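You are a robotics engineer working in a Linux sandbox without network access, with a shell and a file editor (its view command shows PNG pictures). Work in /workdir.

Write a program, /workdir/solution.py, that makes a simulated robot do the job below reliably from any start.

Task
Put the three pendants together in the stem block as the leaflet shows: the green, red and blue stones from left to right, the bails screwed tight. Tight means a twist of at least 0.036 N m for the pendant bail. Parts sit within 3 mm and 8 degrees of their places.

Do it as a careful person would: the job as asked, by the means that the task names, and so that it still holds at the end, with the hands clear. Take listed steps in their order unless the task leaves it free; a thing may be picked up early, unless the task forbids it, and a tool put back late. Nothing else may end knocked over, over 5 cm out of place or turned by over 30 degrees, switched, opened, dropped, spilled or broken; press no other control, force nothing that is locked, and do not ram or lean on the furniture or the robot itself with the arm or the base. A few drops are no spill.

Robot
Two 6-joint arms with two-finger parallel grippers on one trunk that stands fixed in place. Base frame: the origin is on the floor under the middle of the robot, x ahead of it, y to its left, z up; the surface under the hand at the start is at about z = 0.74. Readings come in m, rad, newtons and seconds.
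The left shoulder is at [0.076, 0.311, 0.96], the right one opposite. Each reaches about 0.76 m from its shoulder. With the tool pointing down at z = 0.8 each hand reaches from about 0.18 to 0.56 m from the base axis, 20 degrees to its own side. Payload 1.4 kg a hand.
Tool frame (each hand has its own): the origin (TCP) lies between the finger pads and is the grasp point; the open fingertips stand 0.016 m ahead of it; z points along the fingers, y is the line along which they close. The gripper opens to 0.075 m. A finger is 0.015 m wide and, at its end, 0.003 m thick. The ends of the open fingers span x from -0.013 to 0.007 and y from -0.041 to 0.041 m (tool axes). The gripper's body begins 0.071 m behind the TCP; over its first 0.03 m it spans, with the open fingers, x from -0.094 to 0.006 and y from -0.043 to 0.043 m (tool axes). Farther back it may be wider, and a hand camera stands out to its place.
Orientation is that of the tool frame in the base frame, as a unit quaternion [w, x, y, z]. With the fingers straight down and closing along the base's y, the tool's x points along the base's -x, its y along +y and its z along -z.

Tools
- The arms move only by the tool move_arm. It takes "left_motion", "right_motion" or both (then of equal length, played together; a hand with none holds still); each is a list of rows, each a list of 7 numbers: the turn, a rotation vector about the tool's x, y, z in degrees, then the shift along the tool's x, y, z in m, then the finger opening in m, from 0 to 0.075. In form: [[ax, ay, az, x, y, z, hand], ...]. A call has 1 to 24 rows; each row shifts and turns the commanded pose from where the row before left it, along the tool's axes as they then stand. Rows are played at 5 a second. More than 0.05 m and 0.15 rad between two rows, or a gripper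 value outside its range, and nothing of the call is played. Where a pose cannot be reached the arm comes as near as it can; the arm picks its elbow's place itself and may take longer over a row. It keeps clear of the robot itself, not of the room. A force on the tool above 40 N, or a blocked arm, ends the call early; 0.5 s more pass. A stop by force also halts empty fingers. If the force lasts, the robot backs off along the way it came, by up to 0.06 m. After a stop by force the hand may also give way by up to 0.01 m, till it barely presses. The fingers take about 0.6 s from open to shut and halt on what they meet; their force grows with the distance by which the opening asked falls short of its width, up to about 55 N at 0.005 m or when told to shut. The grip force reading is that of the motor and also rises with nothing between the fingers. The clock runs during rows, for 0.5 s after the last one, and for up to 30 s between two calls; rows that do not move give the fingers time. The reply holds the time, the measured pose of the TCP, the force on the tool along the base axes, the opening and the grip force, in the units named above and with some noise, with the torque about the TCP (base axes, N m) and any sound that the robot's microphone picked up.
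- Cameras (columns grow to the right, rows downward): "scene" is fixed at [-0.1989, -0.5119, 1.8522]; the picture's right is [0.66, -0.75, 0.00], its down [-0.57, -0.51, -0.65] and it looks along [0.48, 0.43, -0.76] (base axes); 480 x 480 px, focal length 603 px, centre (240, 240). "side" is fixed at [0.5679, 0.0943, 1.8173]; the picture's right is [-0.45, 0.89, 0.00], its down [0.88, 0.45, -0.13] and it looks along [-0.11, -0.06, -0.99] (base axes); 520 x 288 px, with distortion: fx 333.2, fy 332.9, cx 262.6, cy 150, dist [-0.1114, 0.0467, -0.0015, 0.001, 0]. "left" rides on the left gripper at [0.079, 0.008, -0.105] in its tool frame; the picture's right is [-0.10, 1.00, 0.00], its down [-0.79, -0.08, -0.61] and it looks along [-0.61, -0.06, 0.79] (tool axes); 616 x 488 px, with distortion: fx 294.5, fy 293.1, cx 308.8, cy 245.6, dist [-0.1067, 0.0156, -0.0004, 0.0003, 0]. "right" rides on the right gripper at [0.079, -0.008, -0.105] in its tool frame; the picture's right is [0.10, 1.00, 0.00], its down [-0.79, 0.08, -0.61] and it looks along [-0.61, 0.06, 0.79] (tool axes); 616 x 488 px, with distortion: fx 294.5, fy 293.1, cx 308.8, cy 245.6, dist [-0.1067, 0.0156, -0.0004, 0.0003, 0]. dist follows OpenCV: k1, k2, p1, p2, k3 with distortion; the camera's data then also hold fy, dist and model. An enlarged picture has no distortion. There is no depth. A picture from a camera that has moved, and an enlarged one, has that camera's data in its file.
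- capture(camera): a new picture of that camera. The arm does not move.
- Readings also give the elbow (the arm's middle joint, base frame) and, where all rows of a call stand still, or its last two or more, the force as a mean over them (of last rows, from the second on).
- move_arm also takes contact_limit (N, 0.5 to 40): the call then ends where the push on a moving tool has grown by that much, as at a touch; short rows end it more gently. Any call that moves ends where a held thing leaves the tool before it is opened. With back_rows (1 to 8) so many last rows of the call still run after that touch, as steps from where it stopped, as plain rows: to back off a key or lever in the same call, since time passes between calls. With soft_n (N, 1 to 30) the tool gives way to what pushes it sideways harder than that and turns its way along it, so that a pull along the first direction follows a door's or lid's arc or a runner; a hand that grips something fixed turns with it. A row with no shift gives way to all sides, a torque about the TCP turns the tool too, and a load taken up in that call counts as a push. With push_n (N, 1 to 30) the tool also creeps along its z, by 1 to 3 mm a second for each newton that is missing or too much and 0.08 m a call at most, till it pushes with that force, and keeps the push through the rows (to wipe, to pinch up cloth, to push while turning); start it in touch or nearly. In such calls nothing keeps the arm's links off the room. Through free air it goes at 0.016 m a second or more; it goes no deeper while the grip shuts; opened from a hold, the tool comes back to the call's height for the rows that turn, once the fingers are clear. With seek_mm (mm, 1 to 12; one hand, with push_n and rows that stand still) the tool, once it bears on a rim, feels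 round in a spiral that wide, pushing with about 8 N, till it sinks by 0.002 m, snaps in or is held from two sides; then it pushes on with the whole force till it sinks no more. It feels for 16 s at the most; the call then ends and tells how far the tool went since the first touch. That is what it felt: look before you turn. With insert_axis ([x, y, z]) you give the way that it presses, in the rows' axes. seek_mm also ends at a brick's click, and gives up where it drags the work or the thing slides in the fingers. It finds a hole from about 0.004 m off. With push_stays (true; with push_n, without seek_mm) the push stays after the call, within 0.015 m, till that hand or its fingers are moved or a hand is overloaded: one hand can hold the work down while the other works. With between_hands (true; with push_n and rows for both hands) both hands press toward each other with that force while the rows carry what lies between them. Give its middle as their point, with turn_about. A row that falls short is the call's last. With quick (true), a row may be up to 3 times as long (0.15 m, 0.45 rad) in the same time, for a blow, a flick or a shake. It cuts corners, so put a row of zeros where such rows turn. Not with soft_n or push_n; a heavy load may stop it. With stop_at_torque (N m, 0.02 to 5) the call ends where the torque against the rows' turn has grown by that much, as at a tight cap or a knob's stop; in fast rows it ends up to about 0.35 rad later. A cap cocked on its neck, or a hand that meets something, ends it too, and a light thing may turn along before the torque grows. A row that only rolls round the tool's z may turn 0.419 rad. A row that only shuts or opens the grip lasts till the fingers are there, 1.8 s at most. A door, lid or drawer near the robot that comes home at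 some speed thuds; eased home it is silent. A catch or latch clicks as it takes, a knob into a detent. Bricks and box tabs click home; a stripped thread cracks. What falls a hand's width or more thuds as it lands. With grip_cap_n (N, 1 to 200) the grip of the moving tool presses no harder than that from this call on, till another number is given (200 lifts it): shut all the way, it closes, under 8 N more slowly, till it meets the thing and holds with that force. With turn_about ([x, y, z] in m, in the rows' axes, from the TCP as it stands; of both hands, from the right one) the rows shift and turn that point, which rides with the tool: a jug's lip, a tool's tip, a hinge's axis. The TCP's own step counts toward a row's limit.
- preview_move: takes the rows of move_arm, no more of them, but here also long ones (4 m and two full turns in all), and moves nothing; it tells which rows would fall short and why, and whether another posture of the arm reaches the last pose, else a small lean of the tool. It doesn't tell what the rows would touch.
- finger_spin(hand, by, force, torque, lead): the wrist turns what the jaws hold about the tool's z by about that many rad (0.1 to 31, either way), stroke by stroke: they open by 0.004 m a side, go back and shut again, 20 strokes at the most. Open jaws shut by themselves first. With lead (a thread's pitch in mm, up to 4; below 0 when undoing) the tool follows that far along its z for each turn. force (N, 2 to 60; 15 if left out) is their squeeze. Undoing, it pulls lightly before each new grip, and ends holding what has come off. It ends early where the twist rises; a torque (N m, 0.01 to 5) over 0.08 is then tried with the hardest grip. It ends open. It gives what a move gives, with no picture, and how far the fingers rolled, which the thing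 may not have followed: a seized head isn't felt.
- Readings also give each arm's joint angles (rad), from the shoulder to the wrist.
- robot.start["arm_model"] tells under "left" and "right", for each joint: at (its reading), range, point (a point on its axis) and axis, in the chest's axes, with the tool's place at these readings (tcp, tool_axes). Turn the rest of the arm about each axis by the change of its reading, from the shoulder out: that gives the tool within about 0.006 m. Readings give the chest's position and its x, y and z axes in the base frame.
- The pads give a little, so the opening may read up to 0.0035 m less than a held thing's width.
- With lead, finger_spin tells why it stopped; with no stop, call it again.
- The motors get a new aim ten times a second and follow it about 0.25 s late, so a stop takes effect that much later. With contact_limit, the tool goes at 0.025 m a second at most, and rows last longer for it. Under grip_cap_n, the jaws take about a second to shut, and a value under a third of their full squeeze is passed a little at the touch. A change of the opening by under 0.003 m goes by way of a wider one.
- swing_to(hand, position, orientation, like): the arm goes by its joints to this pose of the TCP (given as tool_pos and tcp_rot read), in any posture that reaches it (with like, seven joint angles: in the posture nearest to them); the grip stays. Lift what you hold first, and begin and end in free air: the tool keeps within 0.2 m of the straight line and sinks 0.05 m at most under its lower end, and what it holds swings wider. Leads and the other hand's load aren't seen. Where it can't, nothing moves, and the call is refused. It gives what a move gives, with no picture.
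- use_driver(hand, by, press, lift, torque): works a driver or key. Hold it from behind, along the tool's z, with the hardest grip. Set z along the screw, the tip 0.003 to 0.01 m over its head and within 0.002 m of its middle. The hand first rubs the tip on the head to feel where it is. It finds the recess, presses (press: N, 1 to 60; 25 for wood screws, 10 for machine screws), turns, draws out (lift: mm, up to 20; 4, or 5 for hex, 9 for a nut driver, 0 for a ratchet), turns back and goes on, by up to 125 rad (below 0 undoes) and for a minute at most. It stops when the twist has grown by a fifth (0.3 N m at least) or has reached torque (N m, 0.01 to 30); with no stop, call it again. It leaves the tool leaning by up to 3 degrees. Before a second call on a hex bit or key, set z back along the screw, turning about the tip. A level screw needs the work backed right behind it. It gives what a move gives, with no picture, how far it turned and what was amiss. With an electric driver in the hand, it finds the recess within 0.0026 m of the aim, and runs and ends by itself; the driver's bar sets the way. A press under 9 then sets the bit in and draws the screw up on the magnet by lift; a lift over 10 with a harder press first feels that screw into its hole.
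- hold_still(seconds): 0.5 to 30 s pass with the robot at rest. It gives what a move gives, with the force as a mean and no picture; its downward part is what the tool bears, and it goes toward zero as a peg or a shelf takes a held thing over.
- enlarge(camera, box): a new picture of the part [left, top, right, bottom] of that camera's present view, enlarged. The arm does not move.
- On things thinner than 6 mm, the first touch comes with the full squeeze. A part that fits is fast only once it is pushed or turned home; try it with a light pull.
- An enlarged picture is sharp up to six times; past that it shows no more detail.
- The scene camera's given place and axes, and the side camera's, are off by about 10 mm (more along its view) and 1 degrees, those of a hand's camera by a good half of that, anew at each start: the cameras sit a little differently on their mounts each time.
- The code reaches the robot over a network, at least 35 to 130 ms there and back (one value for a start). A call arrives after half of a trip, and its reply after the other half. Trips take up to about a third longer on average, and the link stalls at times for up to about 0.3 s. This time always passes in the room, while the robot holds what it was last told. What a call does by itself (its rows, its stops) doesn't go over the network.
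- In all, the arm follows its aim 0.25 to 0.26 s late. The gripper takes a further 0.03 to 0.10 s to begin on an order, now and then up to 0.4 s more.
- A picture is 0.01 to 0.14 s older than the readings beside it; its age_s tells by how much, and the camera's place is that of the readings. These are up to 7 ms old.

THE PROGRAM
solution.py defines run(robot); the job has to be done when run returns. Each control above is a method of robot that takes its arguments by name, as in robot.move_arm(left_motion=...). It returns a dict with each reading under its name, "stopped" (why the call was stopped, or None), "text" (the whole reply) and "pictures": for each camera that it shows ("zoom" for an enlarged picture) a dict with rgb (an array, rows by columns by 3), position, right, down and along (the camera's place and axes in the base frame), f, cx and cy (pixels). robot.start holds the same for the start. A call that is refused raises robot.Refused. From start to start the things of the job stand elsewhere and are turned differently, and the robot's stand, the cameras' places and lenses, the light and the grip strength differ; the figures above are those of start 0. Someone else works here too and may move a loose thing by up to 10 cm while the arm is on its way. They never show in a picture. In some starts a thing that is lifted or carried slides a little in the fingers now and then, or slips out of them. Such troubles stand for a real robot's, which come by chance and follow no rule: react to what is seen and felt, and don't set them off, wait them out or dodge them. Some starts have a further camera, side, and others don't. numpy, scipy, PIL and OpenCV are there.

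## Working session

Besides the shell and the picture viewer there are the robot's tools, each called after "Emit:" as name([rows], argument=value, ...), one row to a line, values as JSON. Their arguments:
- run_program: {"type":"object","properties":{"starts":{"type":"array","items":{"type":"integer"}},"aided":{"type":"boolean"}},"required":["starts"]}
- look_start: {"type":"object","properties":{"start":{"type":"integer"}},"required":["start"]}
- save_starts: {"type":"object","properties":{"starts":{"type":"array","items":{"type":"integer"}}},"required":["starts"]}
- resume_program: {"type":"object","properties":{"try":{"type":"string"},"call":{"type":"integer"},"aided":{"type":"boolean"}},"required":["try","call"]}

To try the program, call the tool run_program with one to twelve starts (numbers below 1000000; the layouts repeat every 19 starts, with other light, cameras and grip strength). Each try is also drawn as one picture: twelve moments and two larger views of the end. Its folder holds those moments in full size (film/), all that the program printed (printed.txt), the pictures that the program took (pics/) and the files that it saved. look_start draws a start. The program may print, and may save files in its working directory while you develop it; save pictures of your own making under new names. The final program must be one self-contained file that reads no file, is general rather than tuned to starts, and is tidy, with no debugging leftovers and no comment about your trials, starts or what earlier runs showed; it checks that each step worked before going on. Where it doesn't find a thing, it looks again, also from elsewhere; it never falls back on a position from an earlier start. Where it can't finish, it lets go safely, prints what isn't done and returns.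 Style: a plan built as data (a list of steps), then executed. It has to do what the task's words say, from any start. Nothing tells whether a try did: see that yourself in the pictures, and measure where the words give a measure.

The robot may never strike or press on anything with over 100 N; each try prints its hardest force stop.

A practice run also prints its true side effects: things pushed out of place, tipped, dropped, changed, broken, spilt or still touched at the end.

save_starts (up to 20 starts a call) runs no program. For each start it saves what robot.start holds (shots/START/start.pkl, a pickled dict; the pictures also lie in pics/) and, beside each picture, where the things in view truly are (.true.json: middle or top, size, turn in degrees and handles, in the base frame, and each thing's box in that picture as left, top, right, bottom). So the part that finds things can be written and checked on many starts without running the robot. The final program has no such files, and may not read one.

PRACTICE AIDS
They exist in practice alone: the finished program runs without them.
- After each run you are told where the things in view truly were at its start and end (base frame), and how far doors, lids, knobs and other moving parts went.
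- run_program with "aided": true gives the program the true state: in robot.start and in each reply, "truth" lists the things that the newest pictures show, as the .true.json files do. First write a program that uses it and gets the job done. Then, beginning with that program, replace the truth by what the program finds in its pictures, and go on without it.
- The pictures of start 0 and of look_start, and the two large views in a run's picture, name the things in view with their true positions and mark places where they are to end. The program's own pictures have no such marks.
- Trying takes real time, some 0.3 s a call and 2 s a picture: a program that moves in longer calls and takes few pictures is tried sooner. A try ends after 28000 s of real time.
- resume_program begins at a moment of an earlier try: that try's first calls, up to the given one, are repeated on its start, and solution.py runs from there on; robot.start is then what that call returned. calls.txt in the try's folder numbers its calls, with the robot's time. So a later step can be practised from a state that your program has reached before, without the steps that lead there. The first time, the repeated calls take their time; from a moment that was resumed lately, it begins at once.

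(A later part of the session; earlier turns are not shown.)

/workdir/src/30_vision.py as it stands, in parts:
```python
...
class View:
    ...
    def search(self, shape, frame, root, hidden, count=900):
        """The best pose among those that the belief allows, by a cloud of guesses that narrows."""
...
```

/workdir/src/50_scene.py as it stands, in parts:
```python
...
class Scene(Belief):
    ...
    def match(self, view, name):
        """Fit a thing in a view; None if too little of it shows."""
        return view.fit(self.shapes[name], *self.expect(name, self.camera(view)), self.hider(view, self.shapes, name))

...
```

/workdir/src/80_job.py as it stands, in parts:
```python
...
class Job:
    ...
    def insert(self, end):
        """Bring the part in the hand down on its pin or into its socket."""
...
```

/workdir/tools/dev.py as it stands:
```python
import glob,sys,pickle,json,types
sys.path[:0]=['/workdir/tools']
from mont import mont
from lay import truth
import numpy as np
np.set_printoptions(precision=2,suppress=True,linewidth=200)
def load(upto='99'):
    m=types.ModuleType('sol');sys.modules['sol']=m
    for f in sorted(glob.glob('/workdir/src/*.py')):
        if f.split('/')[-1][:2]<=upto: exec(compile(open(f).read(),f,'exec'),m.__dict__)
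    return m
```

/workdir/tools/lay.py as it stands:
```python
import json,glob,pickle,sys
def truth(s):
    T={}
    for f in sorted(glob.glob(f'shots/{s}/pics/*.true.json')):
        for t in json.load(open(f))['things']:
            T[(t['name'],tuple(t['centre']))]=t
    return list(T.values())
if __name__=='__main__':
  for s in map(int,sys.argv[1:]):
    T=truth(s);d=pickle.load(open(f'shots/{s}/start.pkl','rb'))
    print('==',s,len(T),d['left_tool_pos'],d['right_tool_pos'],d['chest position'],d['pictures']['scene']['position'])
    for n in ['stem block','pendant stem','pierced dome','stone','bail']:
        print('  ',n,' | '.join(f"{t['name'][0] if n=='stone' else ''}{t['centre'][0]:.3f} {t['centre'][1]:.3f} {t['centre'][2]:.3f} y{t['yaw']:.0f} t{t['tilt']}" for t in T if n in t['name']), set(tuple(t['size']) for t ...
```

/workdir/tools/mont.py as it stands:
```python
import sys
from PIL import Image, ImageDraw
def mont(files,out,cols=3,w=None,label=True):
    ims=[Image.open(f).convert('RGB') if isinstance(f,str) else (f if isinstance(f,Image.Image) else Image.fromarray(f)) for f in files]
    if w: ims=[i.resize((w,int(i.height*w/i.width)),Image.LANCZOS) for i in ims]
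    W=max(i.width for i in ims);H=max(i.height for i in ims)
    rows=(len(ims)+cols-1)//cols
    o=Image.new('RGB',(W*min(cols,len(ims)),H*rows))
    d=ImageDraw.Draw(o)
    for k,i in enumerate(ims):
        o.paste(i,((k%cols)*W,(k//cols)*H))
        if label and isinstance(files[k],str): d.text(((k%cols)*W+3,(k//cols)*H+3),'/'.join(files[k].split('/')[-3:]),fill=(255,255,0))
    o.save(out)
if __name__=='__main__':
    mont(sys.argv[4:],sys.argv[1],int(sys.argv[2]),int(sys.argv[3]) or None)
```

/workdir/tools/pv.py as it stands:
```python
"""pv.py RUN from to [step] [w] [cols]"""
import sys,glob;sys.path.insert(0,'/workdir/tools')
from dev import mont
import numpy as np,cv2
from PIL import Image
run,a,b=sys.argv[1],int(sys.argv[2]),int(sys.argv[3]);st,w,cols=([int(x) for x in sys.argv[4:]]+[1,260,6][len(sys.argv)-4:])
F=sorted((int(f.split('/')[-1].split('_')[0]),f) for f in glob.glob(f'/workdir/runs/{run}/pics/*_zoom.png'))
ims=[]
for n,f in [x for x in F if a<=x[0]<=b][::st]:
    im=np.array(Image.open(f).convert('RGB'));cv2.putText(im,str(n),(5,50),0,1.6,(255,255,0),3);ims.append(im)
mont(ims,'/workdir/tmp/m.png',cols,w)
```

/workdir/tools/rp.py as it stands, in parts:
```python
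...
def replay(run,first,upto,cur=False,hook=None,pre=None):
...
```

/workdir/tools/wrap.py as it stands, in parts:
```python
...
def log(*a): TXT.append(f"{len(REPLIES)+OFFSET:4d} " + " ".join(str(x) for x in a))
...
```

View /workdir/tmp/m.png

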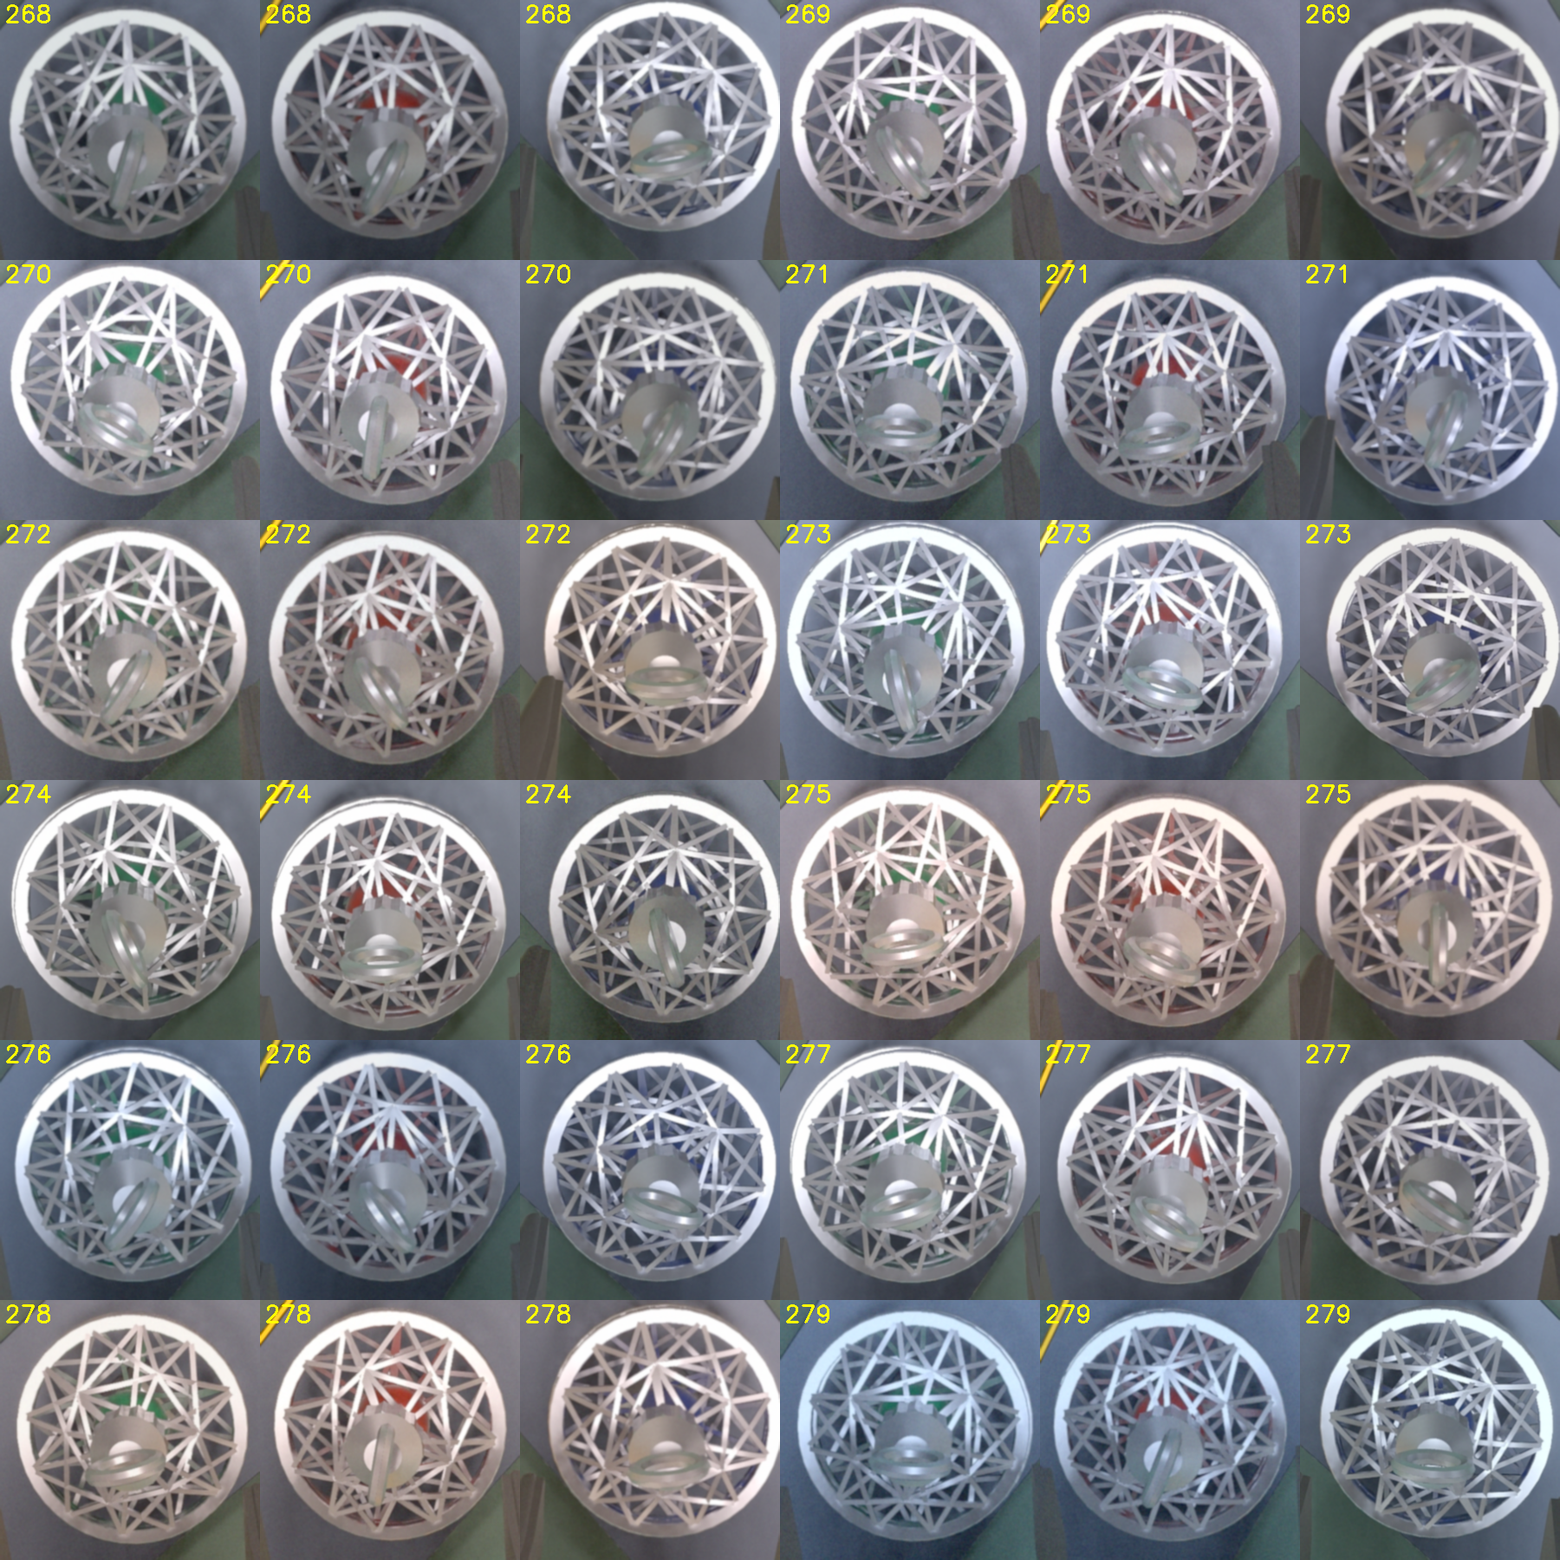

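```bash
cd /workdir && python - <<'E'
import sys,glob,json;sys.path.insert(0,'tools')
from dev import mont
import numpy as np,cv2
from PIL import Image
ims=[]
for s,a,b in ((270,821,863),(273,146,194),(273,454,497),(276,463,505),(279,402,445),(279,484,526)):
    d=f'runs/043_start{s}'
    F=sorted((int(f.split('/')[-1].split('_')[0]),f) for f in glob.glob(d+'/pics/*_zoom.png'))
    for n,f in [x for x in F if x[0]<a][-4:]+[x for x in F if x[0]>b][:3]:
        im=np.array(Image.open(f).convert('RGB'));cv2.putText(im,f"{s}:{n}",(5,50),0,1.6,(255,255,0),3);ims.append(im)
mont(ims,'tmp/m.png',7,250)
E
```

```text
(no output)
```

View /workdir/tmp/m.png

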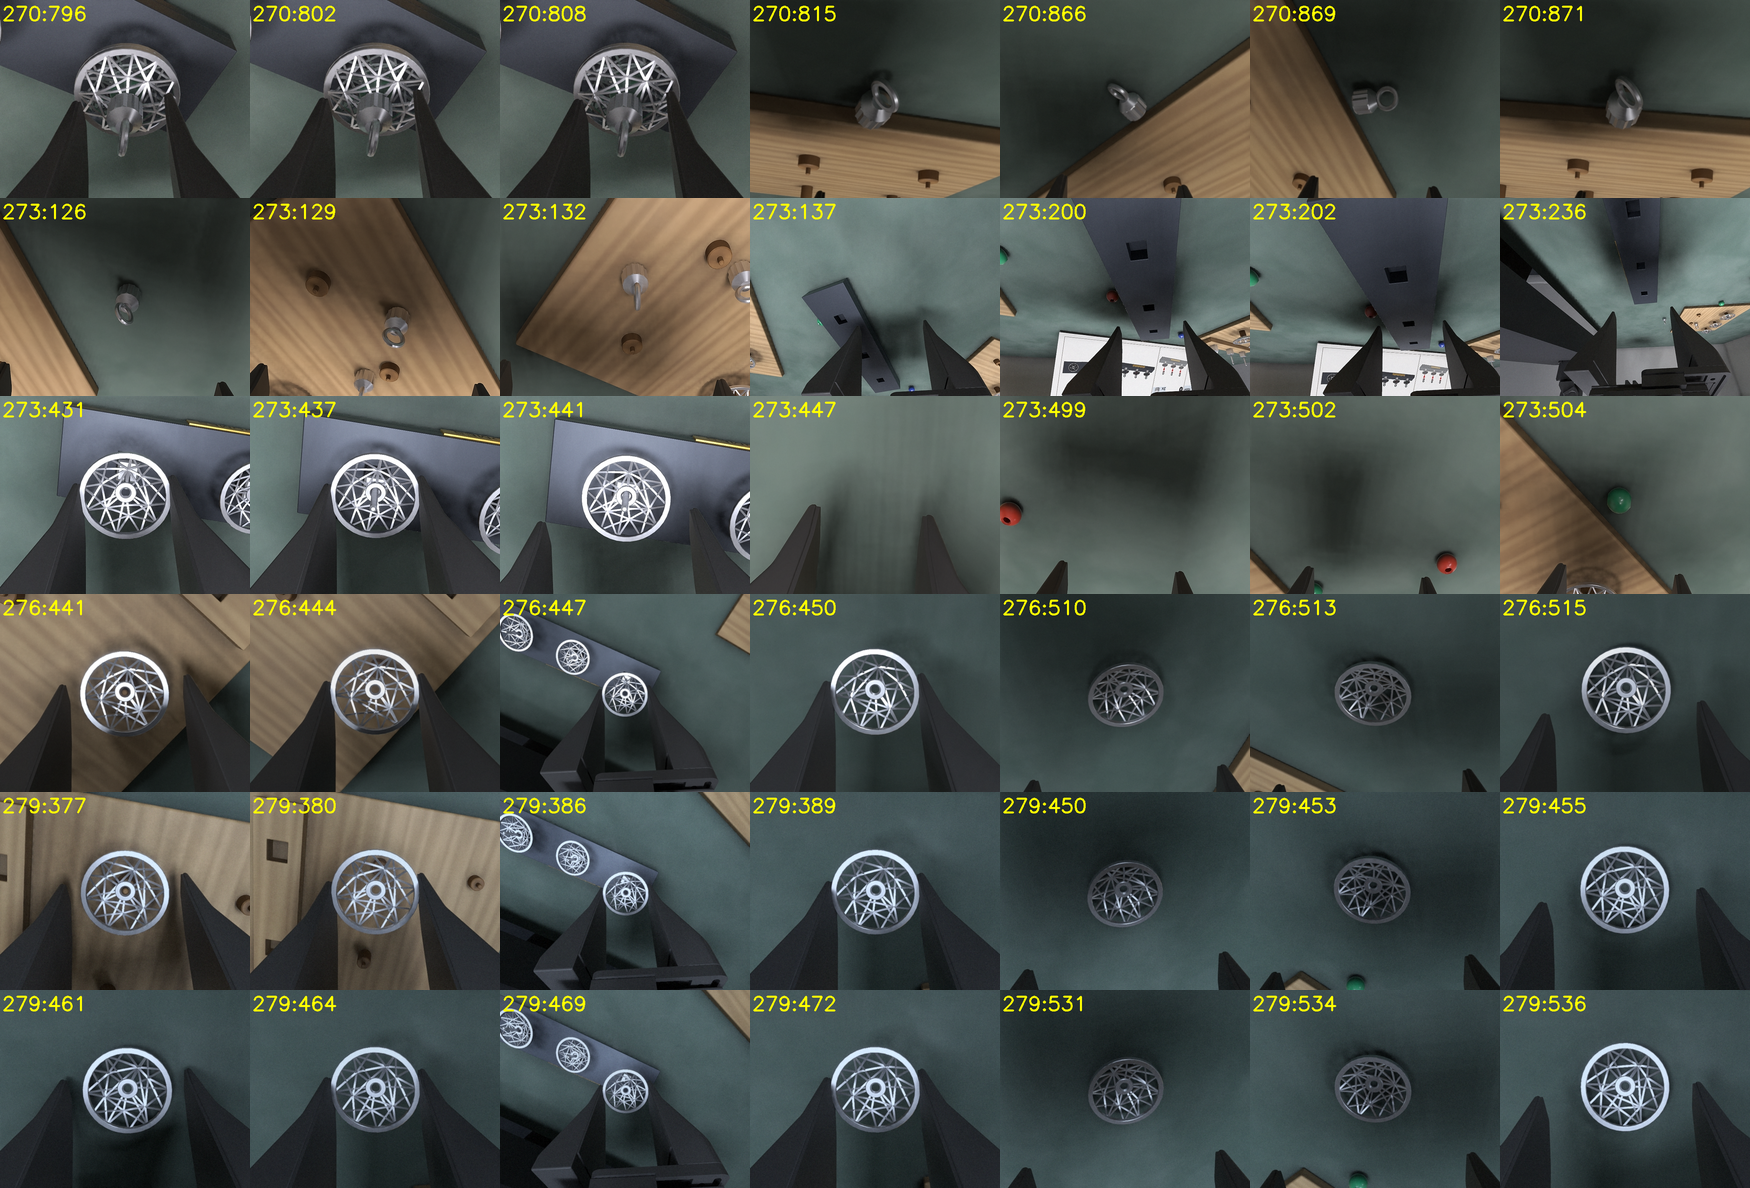

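```bash
cd /workdir && grep -H "TROUBLE.*\(stem\|dome\|block\) is not where" runs/0{28,29,30,31,33}_*/log.txt | cut -c1-110; python - <<'E'
import glob,json
for d in sorted(glob.glob('runs/038_*')+glob.glob('runs/040_*')):
    fs=sorted((int(f.split('/')[-1].split('_')[0]),json.load(open(f))['f']) for f in glob.glob(d+'/pics/*_zoom.json'))
    f0=min(f for _,f in fs);w=[f<f0*1.06 and n>90 for n,f in fs]
    st=[fs[i][0] for i in range(1,len(fs)-3) if w[i] and w[i+1] and w[i+2] and not w[i-1]]
    if st:print(d,st[:8])
E
python tools/pv.py 043_start279 536 570 1 300 5; sed -n '/def fit/,$p' src/30_vision.py
```

```text
runs/028_start111/log.txt: 334 TROUBLE the right stem is not where it was
runs/028_start113/log.txt: 110 TROUBLE the block is not where it was
runs/028_start120/log.txt: 348 TROUBLE the right stem is not where it was
runs/029_start190/log.txt: 226 TROUBLE the block is not where it was
runs/029_start192/log.txt: 543 TROUBLE the right upper dome is not where it was
runs/029_start192/log.txt: 600 TROUBLE the right upper dome is not where it was
runs/029_start192/log.txt: 657 TROUBLE the right upper dome is not where it was
runs/029_start192/log.txt: 712 TROUBLE the right upper dome is not where it was
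runs/030_start214/log.txt: 112 TROUBLE the block is not where it was
runs/031_start227/log.txt: 110 TROUBLE the block is not where it was
runs/031_start228/log.txt: 111 TROUBLE the block is not where it was
runs/031_start231/log.txt: 112 TROUBLE the block is not where it was
runs/033_start239/log.txt: 145 TROUBLE the block is not where it was
runs/033_start240/log.txt: 477 TROUBLE the middle stem is not where it was
runs/033_start243/log.txt: 109 TROUBLE the block is not where it was
runs/038_start244 [141]
runs/038_start246 [394]
runs/038_start248 [412, 993, 1047, 1102, 1177]
runs/038_start250 [189, 293, 523]
runs/038_start254 [707]
runs/038_start255 [518]
runs/040_start256 [146, 636]
runs/040_start257 [146]
runs/040_start259 [235, 355, 380, 469, 556, 581, 686, 722]
runs/040_start262 [471]
runs/040_start263 [475]
runs/040_start264 [453, 920]
runs/040_start267 [949]
    def fit(self, shape, frame, covariance, hidden):
        """Fit a shape that is expected at a pose with some covariance; None if too little of it is in view."""
        values, vectors = np.linalg.eigh(covariance)
        root = vectors * np.sqrt(np.maximum(values, 1e-14))
        fits = []
        for sought in (shape, None, *[replace(shape, cue=None)] * (shape.cue is not None)):
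            guess = self.search(sought, frame, root, hidden) if sought else np.zeros(6)
            fits += filter(None, [self.refine(shape, frame, root, guess, hidden)])
            if fits and fits[-1].merit > .88:
                break
        return max(fits, key=lambda fit: fit.merit, default=None)

    def refine(self, shape, frame, root, guess, hidden):
        """Draw a guess onto the nearest edges."""
        for reach in (3.5, 2.5, 2.0):
            at = nudged(frame, root @ guess)
            points, normals, outer = self.outline(shape, at, hidden)
            if len(points) < 12:
                return None
            scatter = np.hypot(.35, .08 * MM * self.focal / points[:, 2])
            ways, found = self.nearest_edges(self.project(points), normals, reach * max(1, 1.5 * scatter.mean()))
            across = np.einsum("pi,pij->pj", normals, self.motion(points, at))
            slopes, change = across @ root, np.zeros(6)
            for softness in (4, 3, 2, 1.5, 1.5):
                misses = (ways - slopes @ change) / scatter
                trust = found / (1 + (misses / softness) ** 2) ** 2 / scatter ** 2 * min(1, 40 / len(points))
                weights = np.diag(trust)
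                for swell in (2.5 * scatter * outer, 2.5 * scatter * ~outer):  # blur and sheen widen or narrow whole outlines
                    weights -= np.outer(trust * swell, trust * swell) / (1 + trust @ swell ** 2)
                change = np.linalg.solve(np.eye(6) + slopes.T @ weights @ slopes, slopes.T @ weights @ ways - guess)
            guess = guess + change
        misses = ways - slopes @ change
        in_shadow = np.abs(carry(inverse(at), points)[:, 2]) < .01 * MM  # where a slab meets the table
        return Fit(nudged(frame, root @ guess), across.T @ weights @ across, across.T @ weights @ misses,
                   np.average(found & (np.abs(misses) < 2.5 * scatter), weights=1 - .75 * in_shadow), norm(guess))
```

View /workdir/tmp/m.png

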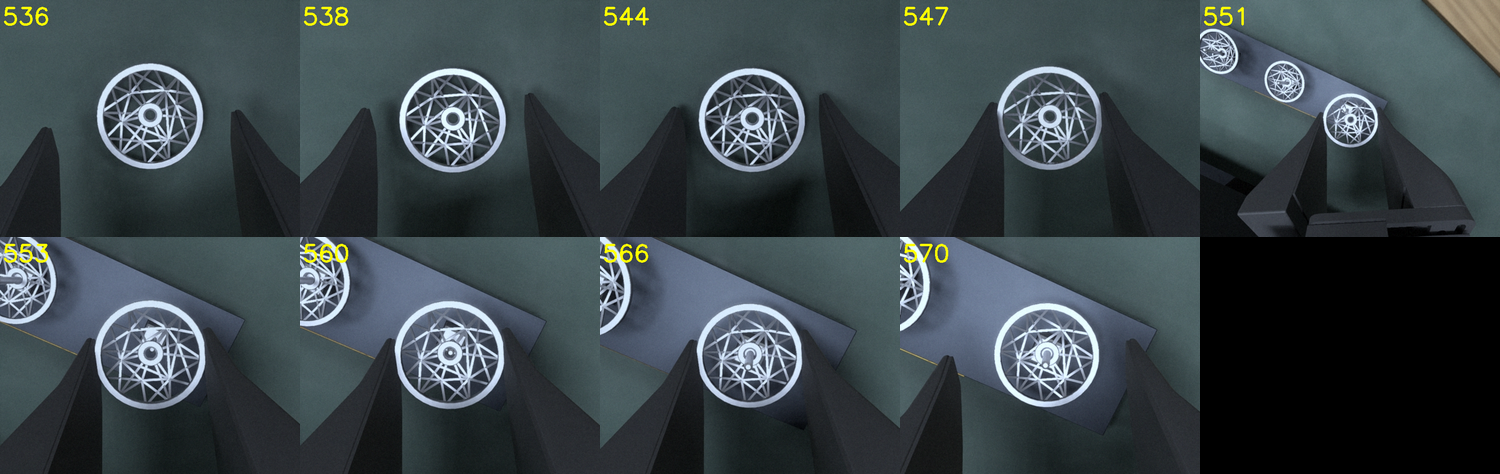

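```bash
cd /workdir && W=150 tools/lg 028_start111 333 334 zzz; W=150 tools/lg 028_start120 347 348 zzz; W=150 tools/lg 033_start240 476 477 zzz; cat tools/rp.py; grep -n "merit" src/30_vision.py; sed -n '/def outline/,/def exposure/p' src/30_vision.py
```

```text
 333 travel l [310.4 -90.3 854.2] tilt 15 miss [-0.5 -1. 0.] w 40.3
 334 fit right lower dome: sup 0.94 sur 0.5 d [0. 0. 0.1] [0.2 1. 0.2] 
 334 fit right stem: none
 334 fit block: sup 0.34 sur 1.3 d [-1.6 0.2 -0.3] [0.1 0.2 -0.1] REJ
 334 = right lower dome in ('left', 'tool') [-1.7 0. 15.7] axis [15. -0.1] yaw 164.4
 334 mouth off [0.6 1.1 35.] [-0.2 0. -0.2] true-believed [1.8 1. 0.4] tilt 180 stems [0, 0, 0]
 334 TROUBLE the right stem is not where it was
 334 RECOVER
 334 SETDOWN
 347 travel l [299.3 -60.3 852.8] tilt 14 miss [1.2 -1.3 1.] w 39.2
 348 fit right lower dome: sup 0.88 sur 0.9 d [0.3 0.4 -0.1] [0.1 0.7 0.2] 
 348 fit right stem: none
 348 fit block: sup 0.48 sur 1.8 d [-2.2 0.3 -0.2] [0.1 0.2 0.1] REJ
 348 fit right board: sup 0.89 sur 0.5 d [-0.6 0.2 -0.9] [0. 0.1 -0.] 
 348 = right lower dome in ('left', 'tool') [-0.6 0. 14.4] axis [15. -0.5] yaw 149.1
 348 mouth off [-0.6 1.3 34.3] [0.1 0.1 0.3] true-believed [2.1 0.3 -0.] tilt 180 stems [0, 0, 0]
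 348 TROUBLE the right stem is not where it was
 348 RECOVER
 348 SETDOWN
 477 fit middle stem: sup 0.51 sur 1.2 d [-0.2 0.4 -0.6] [-0.3 0.6 0.1] REJ
 477 fit middle stem: sup 0.59 sur 1.1 d [1.6 -1.9 -0.1] [-2.7 0.3 -0.4] 
 477 fit middle stem: sup 0.51 sur 0.4 d [0.5 -0.6 -0.6] [-1.2 2.2 -0.3] 
 477 fit left board: sup 0.67 sur 0.3 d [0.2 0.1 0.] [0. -0.1 -0.] 
 477 fit right board: sup 1.00 sur 1.6 d [-1.4 -0.5 -1.1] [0.1 0. -0.1] 
 477 = middle stem in None [561.7 305. 754.1] axis [-36.1 53.7] yaw 149.1
 477 TROUBLE the middle stem is not where it was
 477 RECOVER
"""rp.py RUN calls... [cur] [w=] [cols=] [crop=] [log] [n=] [frm=call]: replay from the nearest state; overlays -> tmp/m.png"""
import sys,os;sys.path.insert(0,'/workdir/tools')
from dev import *
import cv2
from PIL import Image
class Stop(BaseException): pass
def source(d,cur):
    src=open(d+'/solution.py').read()
    if cur: src=''.join(open(f).read() for f in sorted(glob.glob('/workdir/src/*.py')))+src[src.index('\nRESUME = '):src.index('# ======== development')]+open('/workdir/tools/wrap.py').read()
    m=types.ModuleType('sol');sys.modules['sol']=m;exec(compile(src,'sol','exec'),m.__dict__);return m
def data(run):
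    d=f'/workdir/runs/{run}';start,R=pickle.load(open(d+'/log.pkl','rb'))
    base=int(open(d+'/log.txt').readline().split()[0])
    ns=[base+k+1 for k,x in enumerate(R) if x[0]=='enlarge']
    files=dict(zip(ns,sorted(glob.glob(d+'/pics/*_zoom.png'),key=lambda f:int(f.split('/')[-1].split('_')[0]))[-len(ns):]))
    return d,start,R,base,files
def replay(run,first,upto,cur=False,hook=None,pre=None):
    d,start,R,base,files=data(run);m=source(d,cur);m.FILES=files
    S=sorted((m.load_state(f,None)[0],f) for f in glob.glob(d+'/state*.pkl'))
    n0,m.RESUME=[s for s in S if s[0]<first and not s[1].split('/')[-1].startswith('state01')][-1]
    class Robot:
        class Refused(Exception): pass
        n=n0
        def __getattr__(s,name):
            def call(**k):
                if cur:
                    while name=='enlarge' and s.n-base<len(R) and R[s.n-base][0]!='enlarge':
                        s.n+=1;m.REPLIES.append(R[s.n-base-1]);a=R[s.n-base-1][1];side=a.get('hand') or ('left' if 'left_motion' in a else 'right')
                        arm=[x for x in m.JOB.arms if x.side==side][0];arm.note(R[s.n-base-1][2],arm.command)
                    if s.n-base<len(R) and s.n<upto and name!='enlarge' and R[s.n-base][0]=='enlarge':
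                        m.REPLIES.pop() if m.REPLIES else setattr(m,'OFFSET',m.OFFSET-1);return [x[2] for x in R[:s.n-base] if x[0]!='enlarge'][-1]
                if s.n-base>=len(R) or s.n>=upto: raise Stop
                n,_,r=R[s.n-base];s.n+=1
                if (n=='enlarge')!=(name=='enlarge'): print('diverged at',s.n);raise Stop
                r=dict(r);r['pictures']={c:dict(p,rgb=np.array(Image.open(files[s.n]).convert('RGB'))) for c,p in r['pictures'].items()}
                return r
            return call
    rb=Robot();rb.start=start;m.HOOK['fit']=(lambda *a:hook(m,rb.n,*a)) if hook else (lambda *a:None);m.RB=rb
    _l=m.load_state
    def l(*a):
        s=_l(*a);m.JOB=s[3];s[3].views=[];return s
    m.load_state=l
    if pre: pre(m)
    try: m.run(rb)
    except Stop: pass
    return m
def draw(v,items,k=2):
    im=cv2.resize(np.clip(255*(v.rgb/255)**.7,0,255).astype(np.uint8),None,fx=k,fy=k,interpolation=cv2.INTER_CUBIC)
    for pts,col in items:
        for u in v.project(pts): cv2.circle(im,tuple(np.round(((u+.5)*k-.5)*16).astype(int).tolist()),26,col,-1,cv2.LINE_AA,4)
    return im
if __name__=='__main__':
    o=dict(x.split('=') for x in sys.argv if '=' in x);calls=[int(x) for x in sys.argv[2:] if x.isdigit()];V={}
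    def hook(m,n,sc,view,name,exp,f):
        if n in calls and f is not None and np.array_equal(view.rgb[::50,::50],np.array(Image.open(m.FILES[n]).convert('RGB'))[::50,::50]):
            h=sc.hider(view,sc.shapes,name);ok=f.merit>=.5
            V.setdefault(n,(view,[]))[1].append((view.outline(sc.shapes[name],f.frame,h,120)[0],(0,255,0) if ok else (255,0,0)))
    files=data(sys.argv[1])[4];calls=[min(k for k in files if k>=n) for n in calls]
    if 'raw' not in sys.argv: m=replay(sys.argv[1],int(o.get('frm',min(calls))),max(calls),'cur' in sys.argv,hook)
    ims=[]
    for n in calls:
        im=draw(*V[n]) if n in V else np.array(Image.open(files[n]).convert('RGB').resize((1232,976),Image.BICUBIC))
        c=float(o.get('crop',1));H,W=im.shape[:2];im=im[int(H*(1-c)/2):int(H*(1+c)/2),int(W*(1-c)/2):int(W*(1+c)/2)].copy()
        cv2.putText(im,str(n),(5,int(50*c)),0,1.6*c,(255,255,0),2);ims.append(im)
    mont(ims,'/workdir/tmp/'+o.get('out','m')+'.png',int(o.get('cols',min(3,len(ims)))),int(o.get('w',600)))
    if 'log' in sys.argv: print('\n'.join(m.TXT[-int(o.get('n',40)):]))
38:    def merit(self):
148:            merit = self.contrast(shape, pixels, normals, outer, width) - .002 * norm(guesses) ** 2
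149:            leaders = guesses[np.argsort(-merit)[:count // 30]]
167:            if fits and fits[-1].merit > .88:
169:        return max(fits, key=lambda fit: fit.merit, default=None)
    def outline(self, shape, frame, hidden, most=160):
        """The visible points of a shape's edges in the camera frame, their normals, and which are silhouette."""
        eye = inverse(frame)[:3, 3]
        marks = [m for m in shape.upper_marks if unit(eye - m.mean(0))[2] > .15]
        marks += [m for m in shape.lower_marks if unit(eye - m.mean(0))[2] < -.15]
        solids = [Cone(carry(frame, solid)) for solid in shape.solids]
        pieces = []
        for cone in solids + [Cone(carry(frame, mark)) for mark in marks]:
            points, normals = cone.border(3 / self.focal)
            keep, outer = self.shows(points), cone in solids
            inside = np.zeros(len(points), bool)
            for other in solids:
                if other is not cone:
                    inside |= other.covers(points, -.5 / self.focal)
            keep &= ~inside if outer else inside
            pieces.append(np.c_[points, normals, np.full(len(points), outer)][keep])
        found = np.concatenate(pieces)
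        found = found[~hidden(found[:, :3])]
        if len(found) > most:
            rarity = np.cumsum(np.exp(8 * found[:, 3:5] @ found[::3, 3:5].T).sum(1).clip(3000) ** -.8)
            found = found[np.unique(np.searchsorted(rarity, np.linspace(0, rarity[-1], most, endpoint=False)))]
        return found[:, :3], found[:, 3:5], found[:, 5] > 0

    def exposure(self, shape, frame, hidden):
```

```bash
cd /workdir && python - <<'E'
import glob,re,collections
out=[]
for f in sorted(sum((glob.glob(f'runs/{p}_*/log.txt') for p in ('028','029','030','031','033')),[])):
    by=collections.defaultdict(list)
    for l in open(f):
        if l.split() and l.split()[0].isdigit(): by[int(l.split()[0])].append(l)
    for n,ls in by.items():
        m=[re.search(r'mouth off \[([^\]]*)\]',l) for l in ls];m=[x for x in m if x]
        if m and 28<float(m[0][1].split()[2])<42 and abs(float(m[0][1].split()[0]))<12:
            fits=[re.search(r'fit ([a-z ]+): sup ([\d.]+)',l) for l in ls];fits=[(x[1],float(x[2])) for x in fits if x]
            rest=[x for x in fits if x[0]!=fits[0][0] and 'board' not in x[0]]
            out.append((max([x[1] for x in rest],default=0),f.split('/')[1],n,fits[0][0]))
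out.sort();print(len(out));print(*out[:16],sep='\n')
E
cat > tmp/nb.py <<'E'
import sys;sys.path.insert(0,'/workdir/tools')
from rp import *
for a in sys.argv[1:]:
    run,n=a.split(':');n=int(n);V=[]
    def hook(m,k,sc,view,name,exp,f):
        if k==n and name=='block' and not V:
            V.append(1)
            for o in ('middle lower dome','left lower dome'):
                if o in sc.shapes and sc.parents[o]!='left board':
                    g=sc.match(view,o);print(run,n,'block',round(f.merit,2),o,g and round(g.merit,2))
    replay(run,n,n,False,hook)
E
timeout 200 python tmp/nb.py 028_start111:334 028_start120:348; timeout 100 python tools/rp.py 028_start111 334 w=900
```

```text
704
(0.34, '028_start111', 334, 'right lower dome')
(0.47, '029_start190', 226, 'right stem')
(0.48, '028_start120', 348, 'right lower dome')
(0.66, '028_start110', 321, 'middle lower dome')
(0.67, '028_start118', 260, 'left lower dome')
(0.68, '028_start111', 412, 'right lower dome')
(0.68, '029_start200', 415, 'right lower dome')
(0.69, '028_start110', 278, 'left lower dome')
(0.69, '031_start227', 370, 'right lower dome')
(0.69, '033_start237', 339, 'right lower dome')
(0.7, '029_start205', 259, 'left lower dome')
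(0.74, '029_start195', 828, 'middle bail')
(0.74, '029_start205', 561, 'left bail')
(0.75, '031_start228', 750, 'left bail')
(0.76, '028_start106', 323, 'middle lower dome')
(0.76, '028_start111', 305, 'middle lower dome')
028_start111 334 block 0.32 middle lower dome 0.97
028_start111 334 block 0.32 left lower dome 0.8
028_start120 348 block 0.45 middle lower dome 0.95
028_start120 348 block 0.45 left lower dome 0.67
```

View /workdir/tmp/m.png

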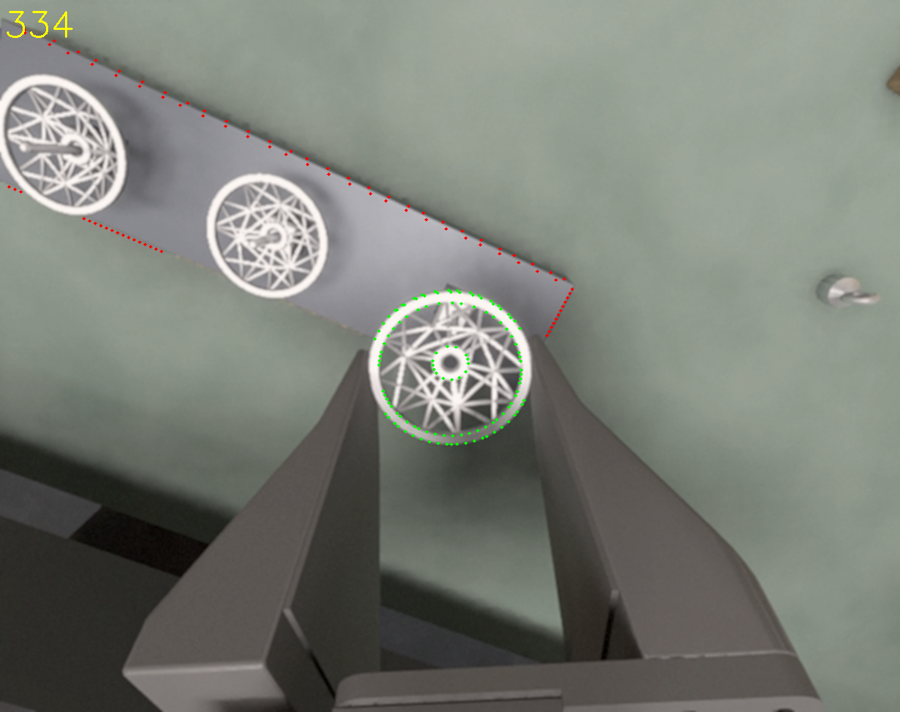

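```bash
cd /workdir && cmp solution.py runs/043_start279/solution.py && echo identical && wc -l solution.py && grep -nE "open\(|pickle|truth|print\(|TODO|debug" solution.py; head -24 solution.py
```

```text
identical
1729 solution.py
1728:            print(f"Stopped, since {trouble}. Not done: " + "; ".join(title for title, *_ in PLAN[number:]))
"""Puts three pendants together in the stem block: stem, lower dome, stone, upper dome and bail, screwed tight.

The hand cameras fit the outlines of known shapes, and one filter keeps both the things' poses and the arms' errors.
PLAN, at the end of the file, lists the steps; run carries them out and takes stock anew where one of them fails.
"""
import contextlib
import functools
import itertools
from dataclasses import dataclass, replace

import cv2
import numpy as np
from scipy.ndimage import gaussian_filter1d
from scipy.spatial.transform import Rotation

MM, DEG = 1e-3, np.pi / 180
X, Y, Z = np.eye(3)


class Trouble(Exception):
    """A step did not work out."""


# ---------------------------------------------------------------- poses
```

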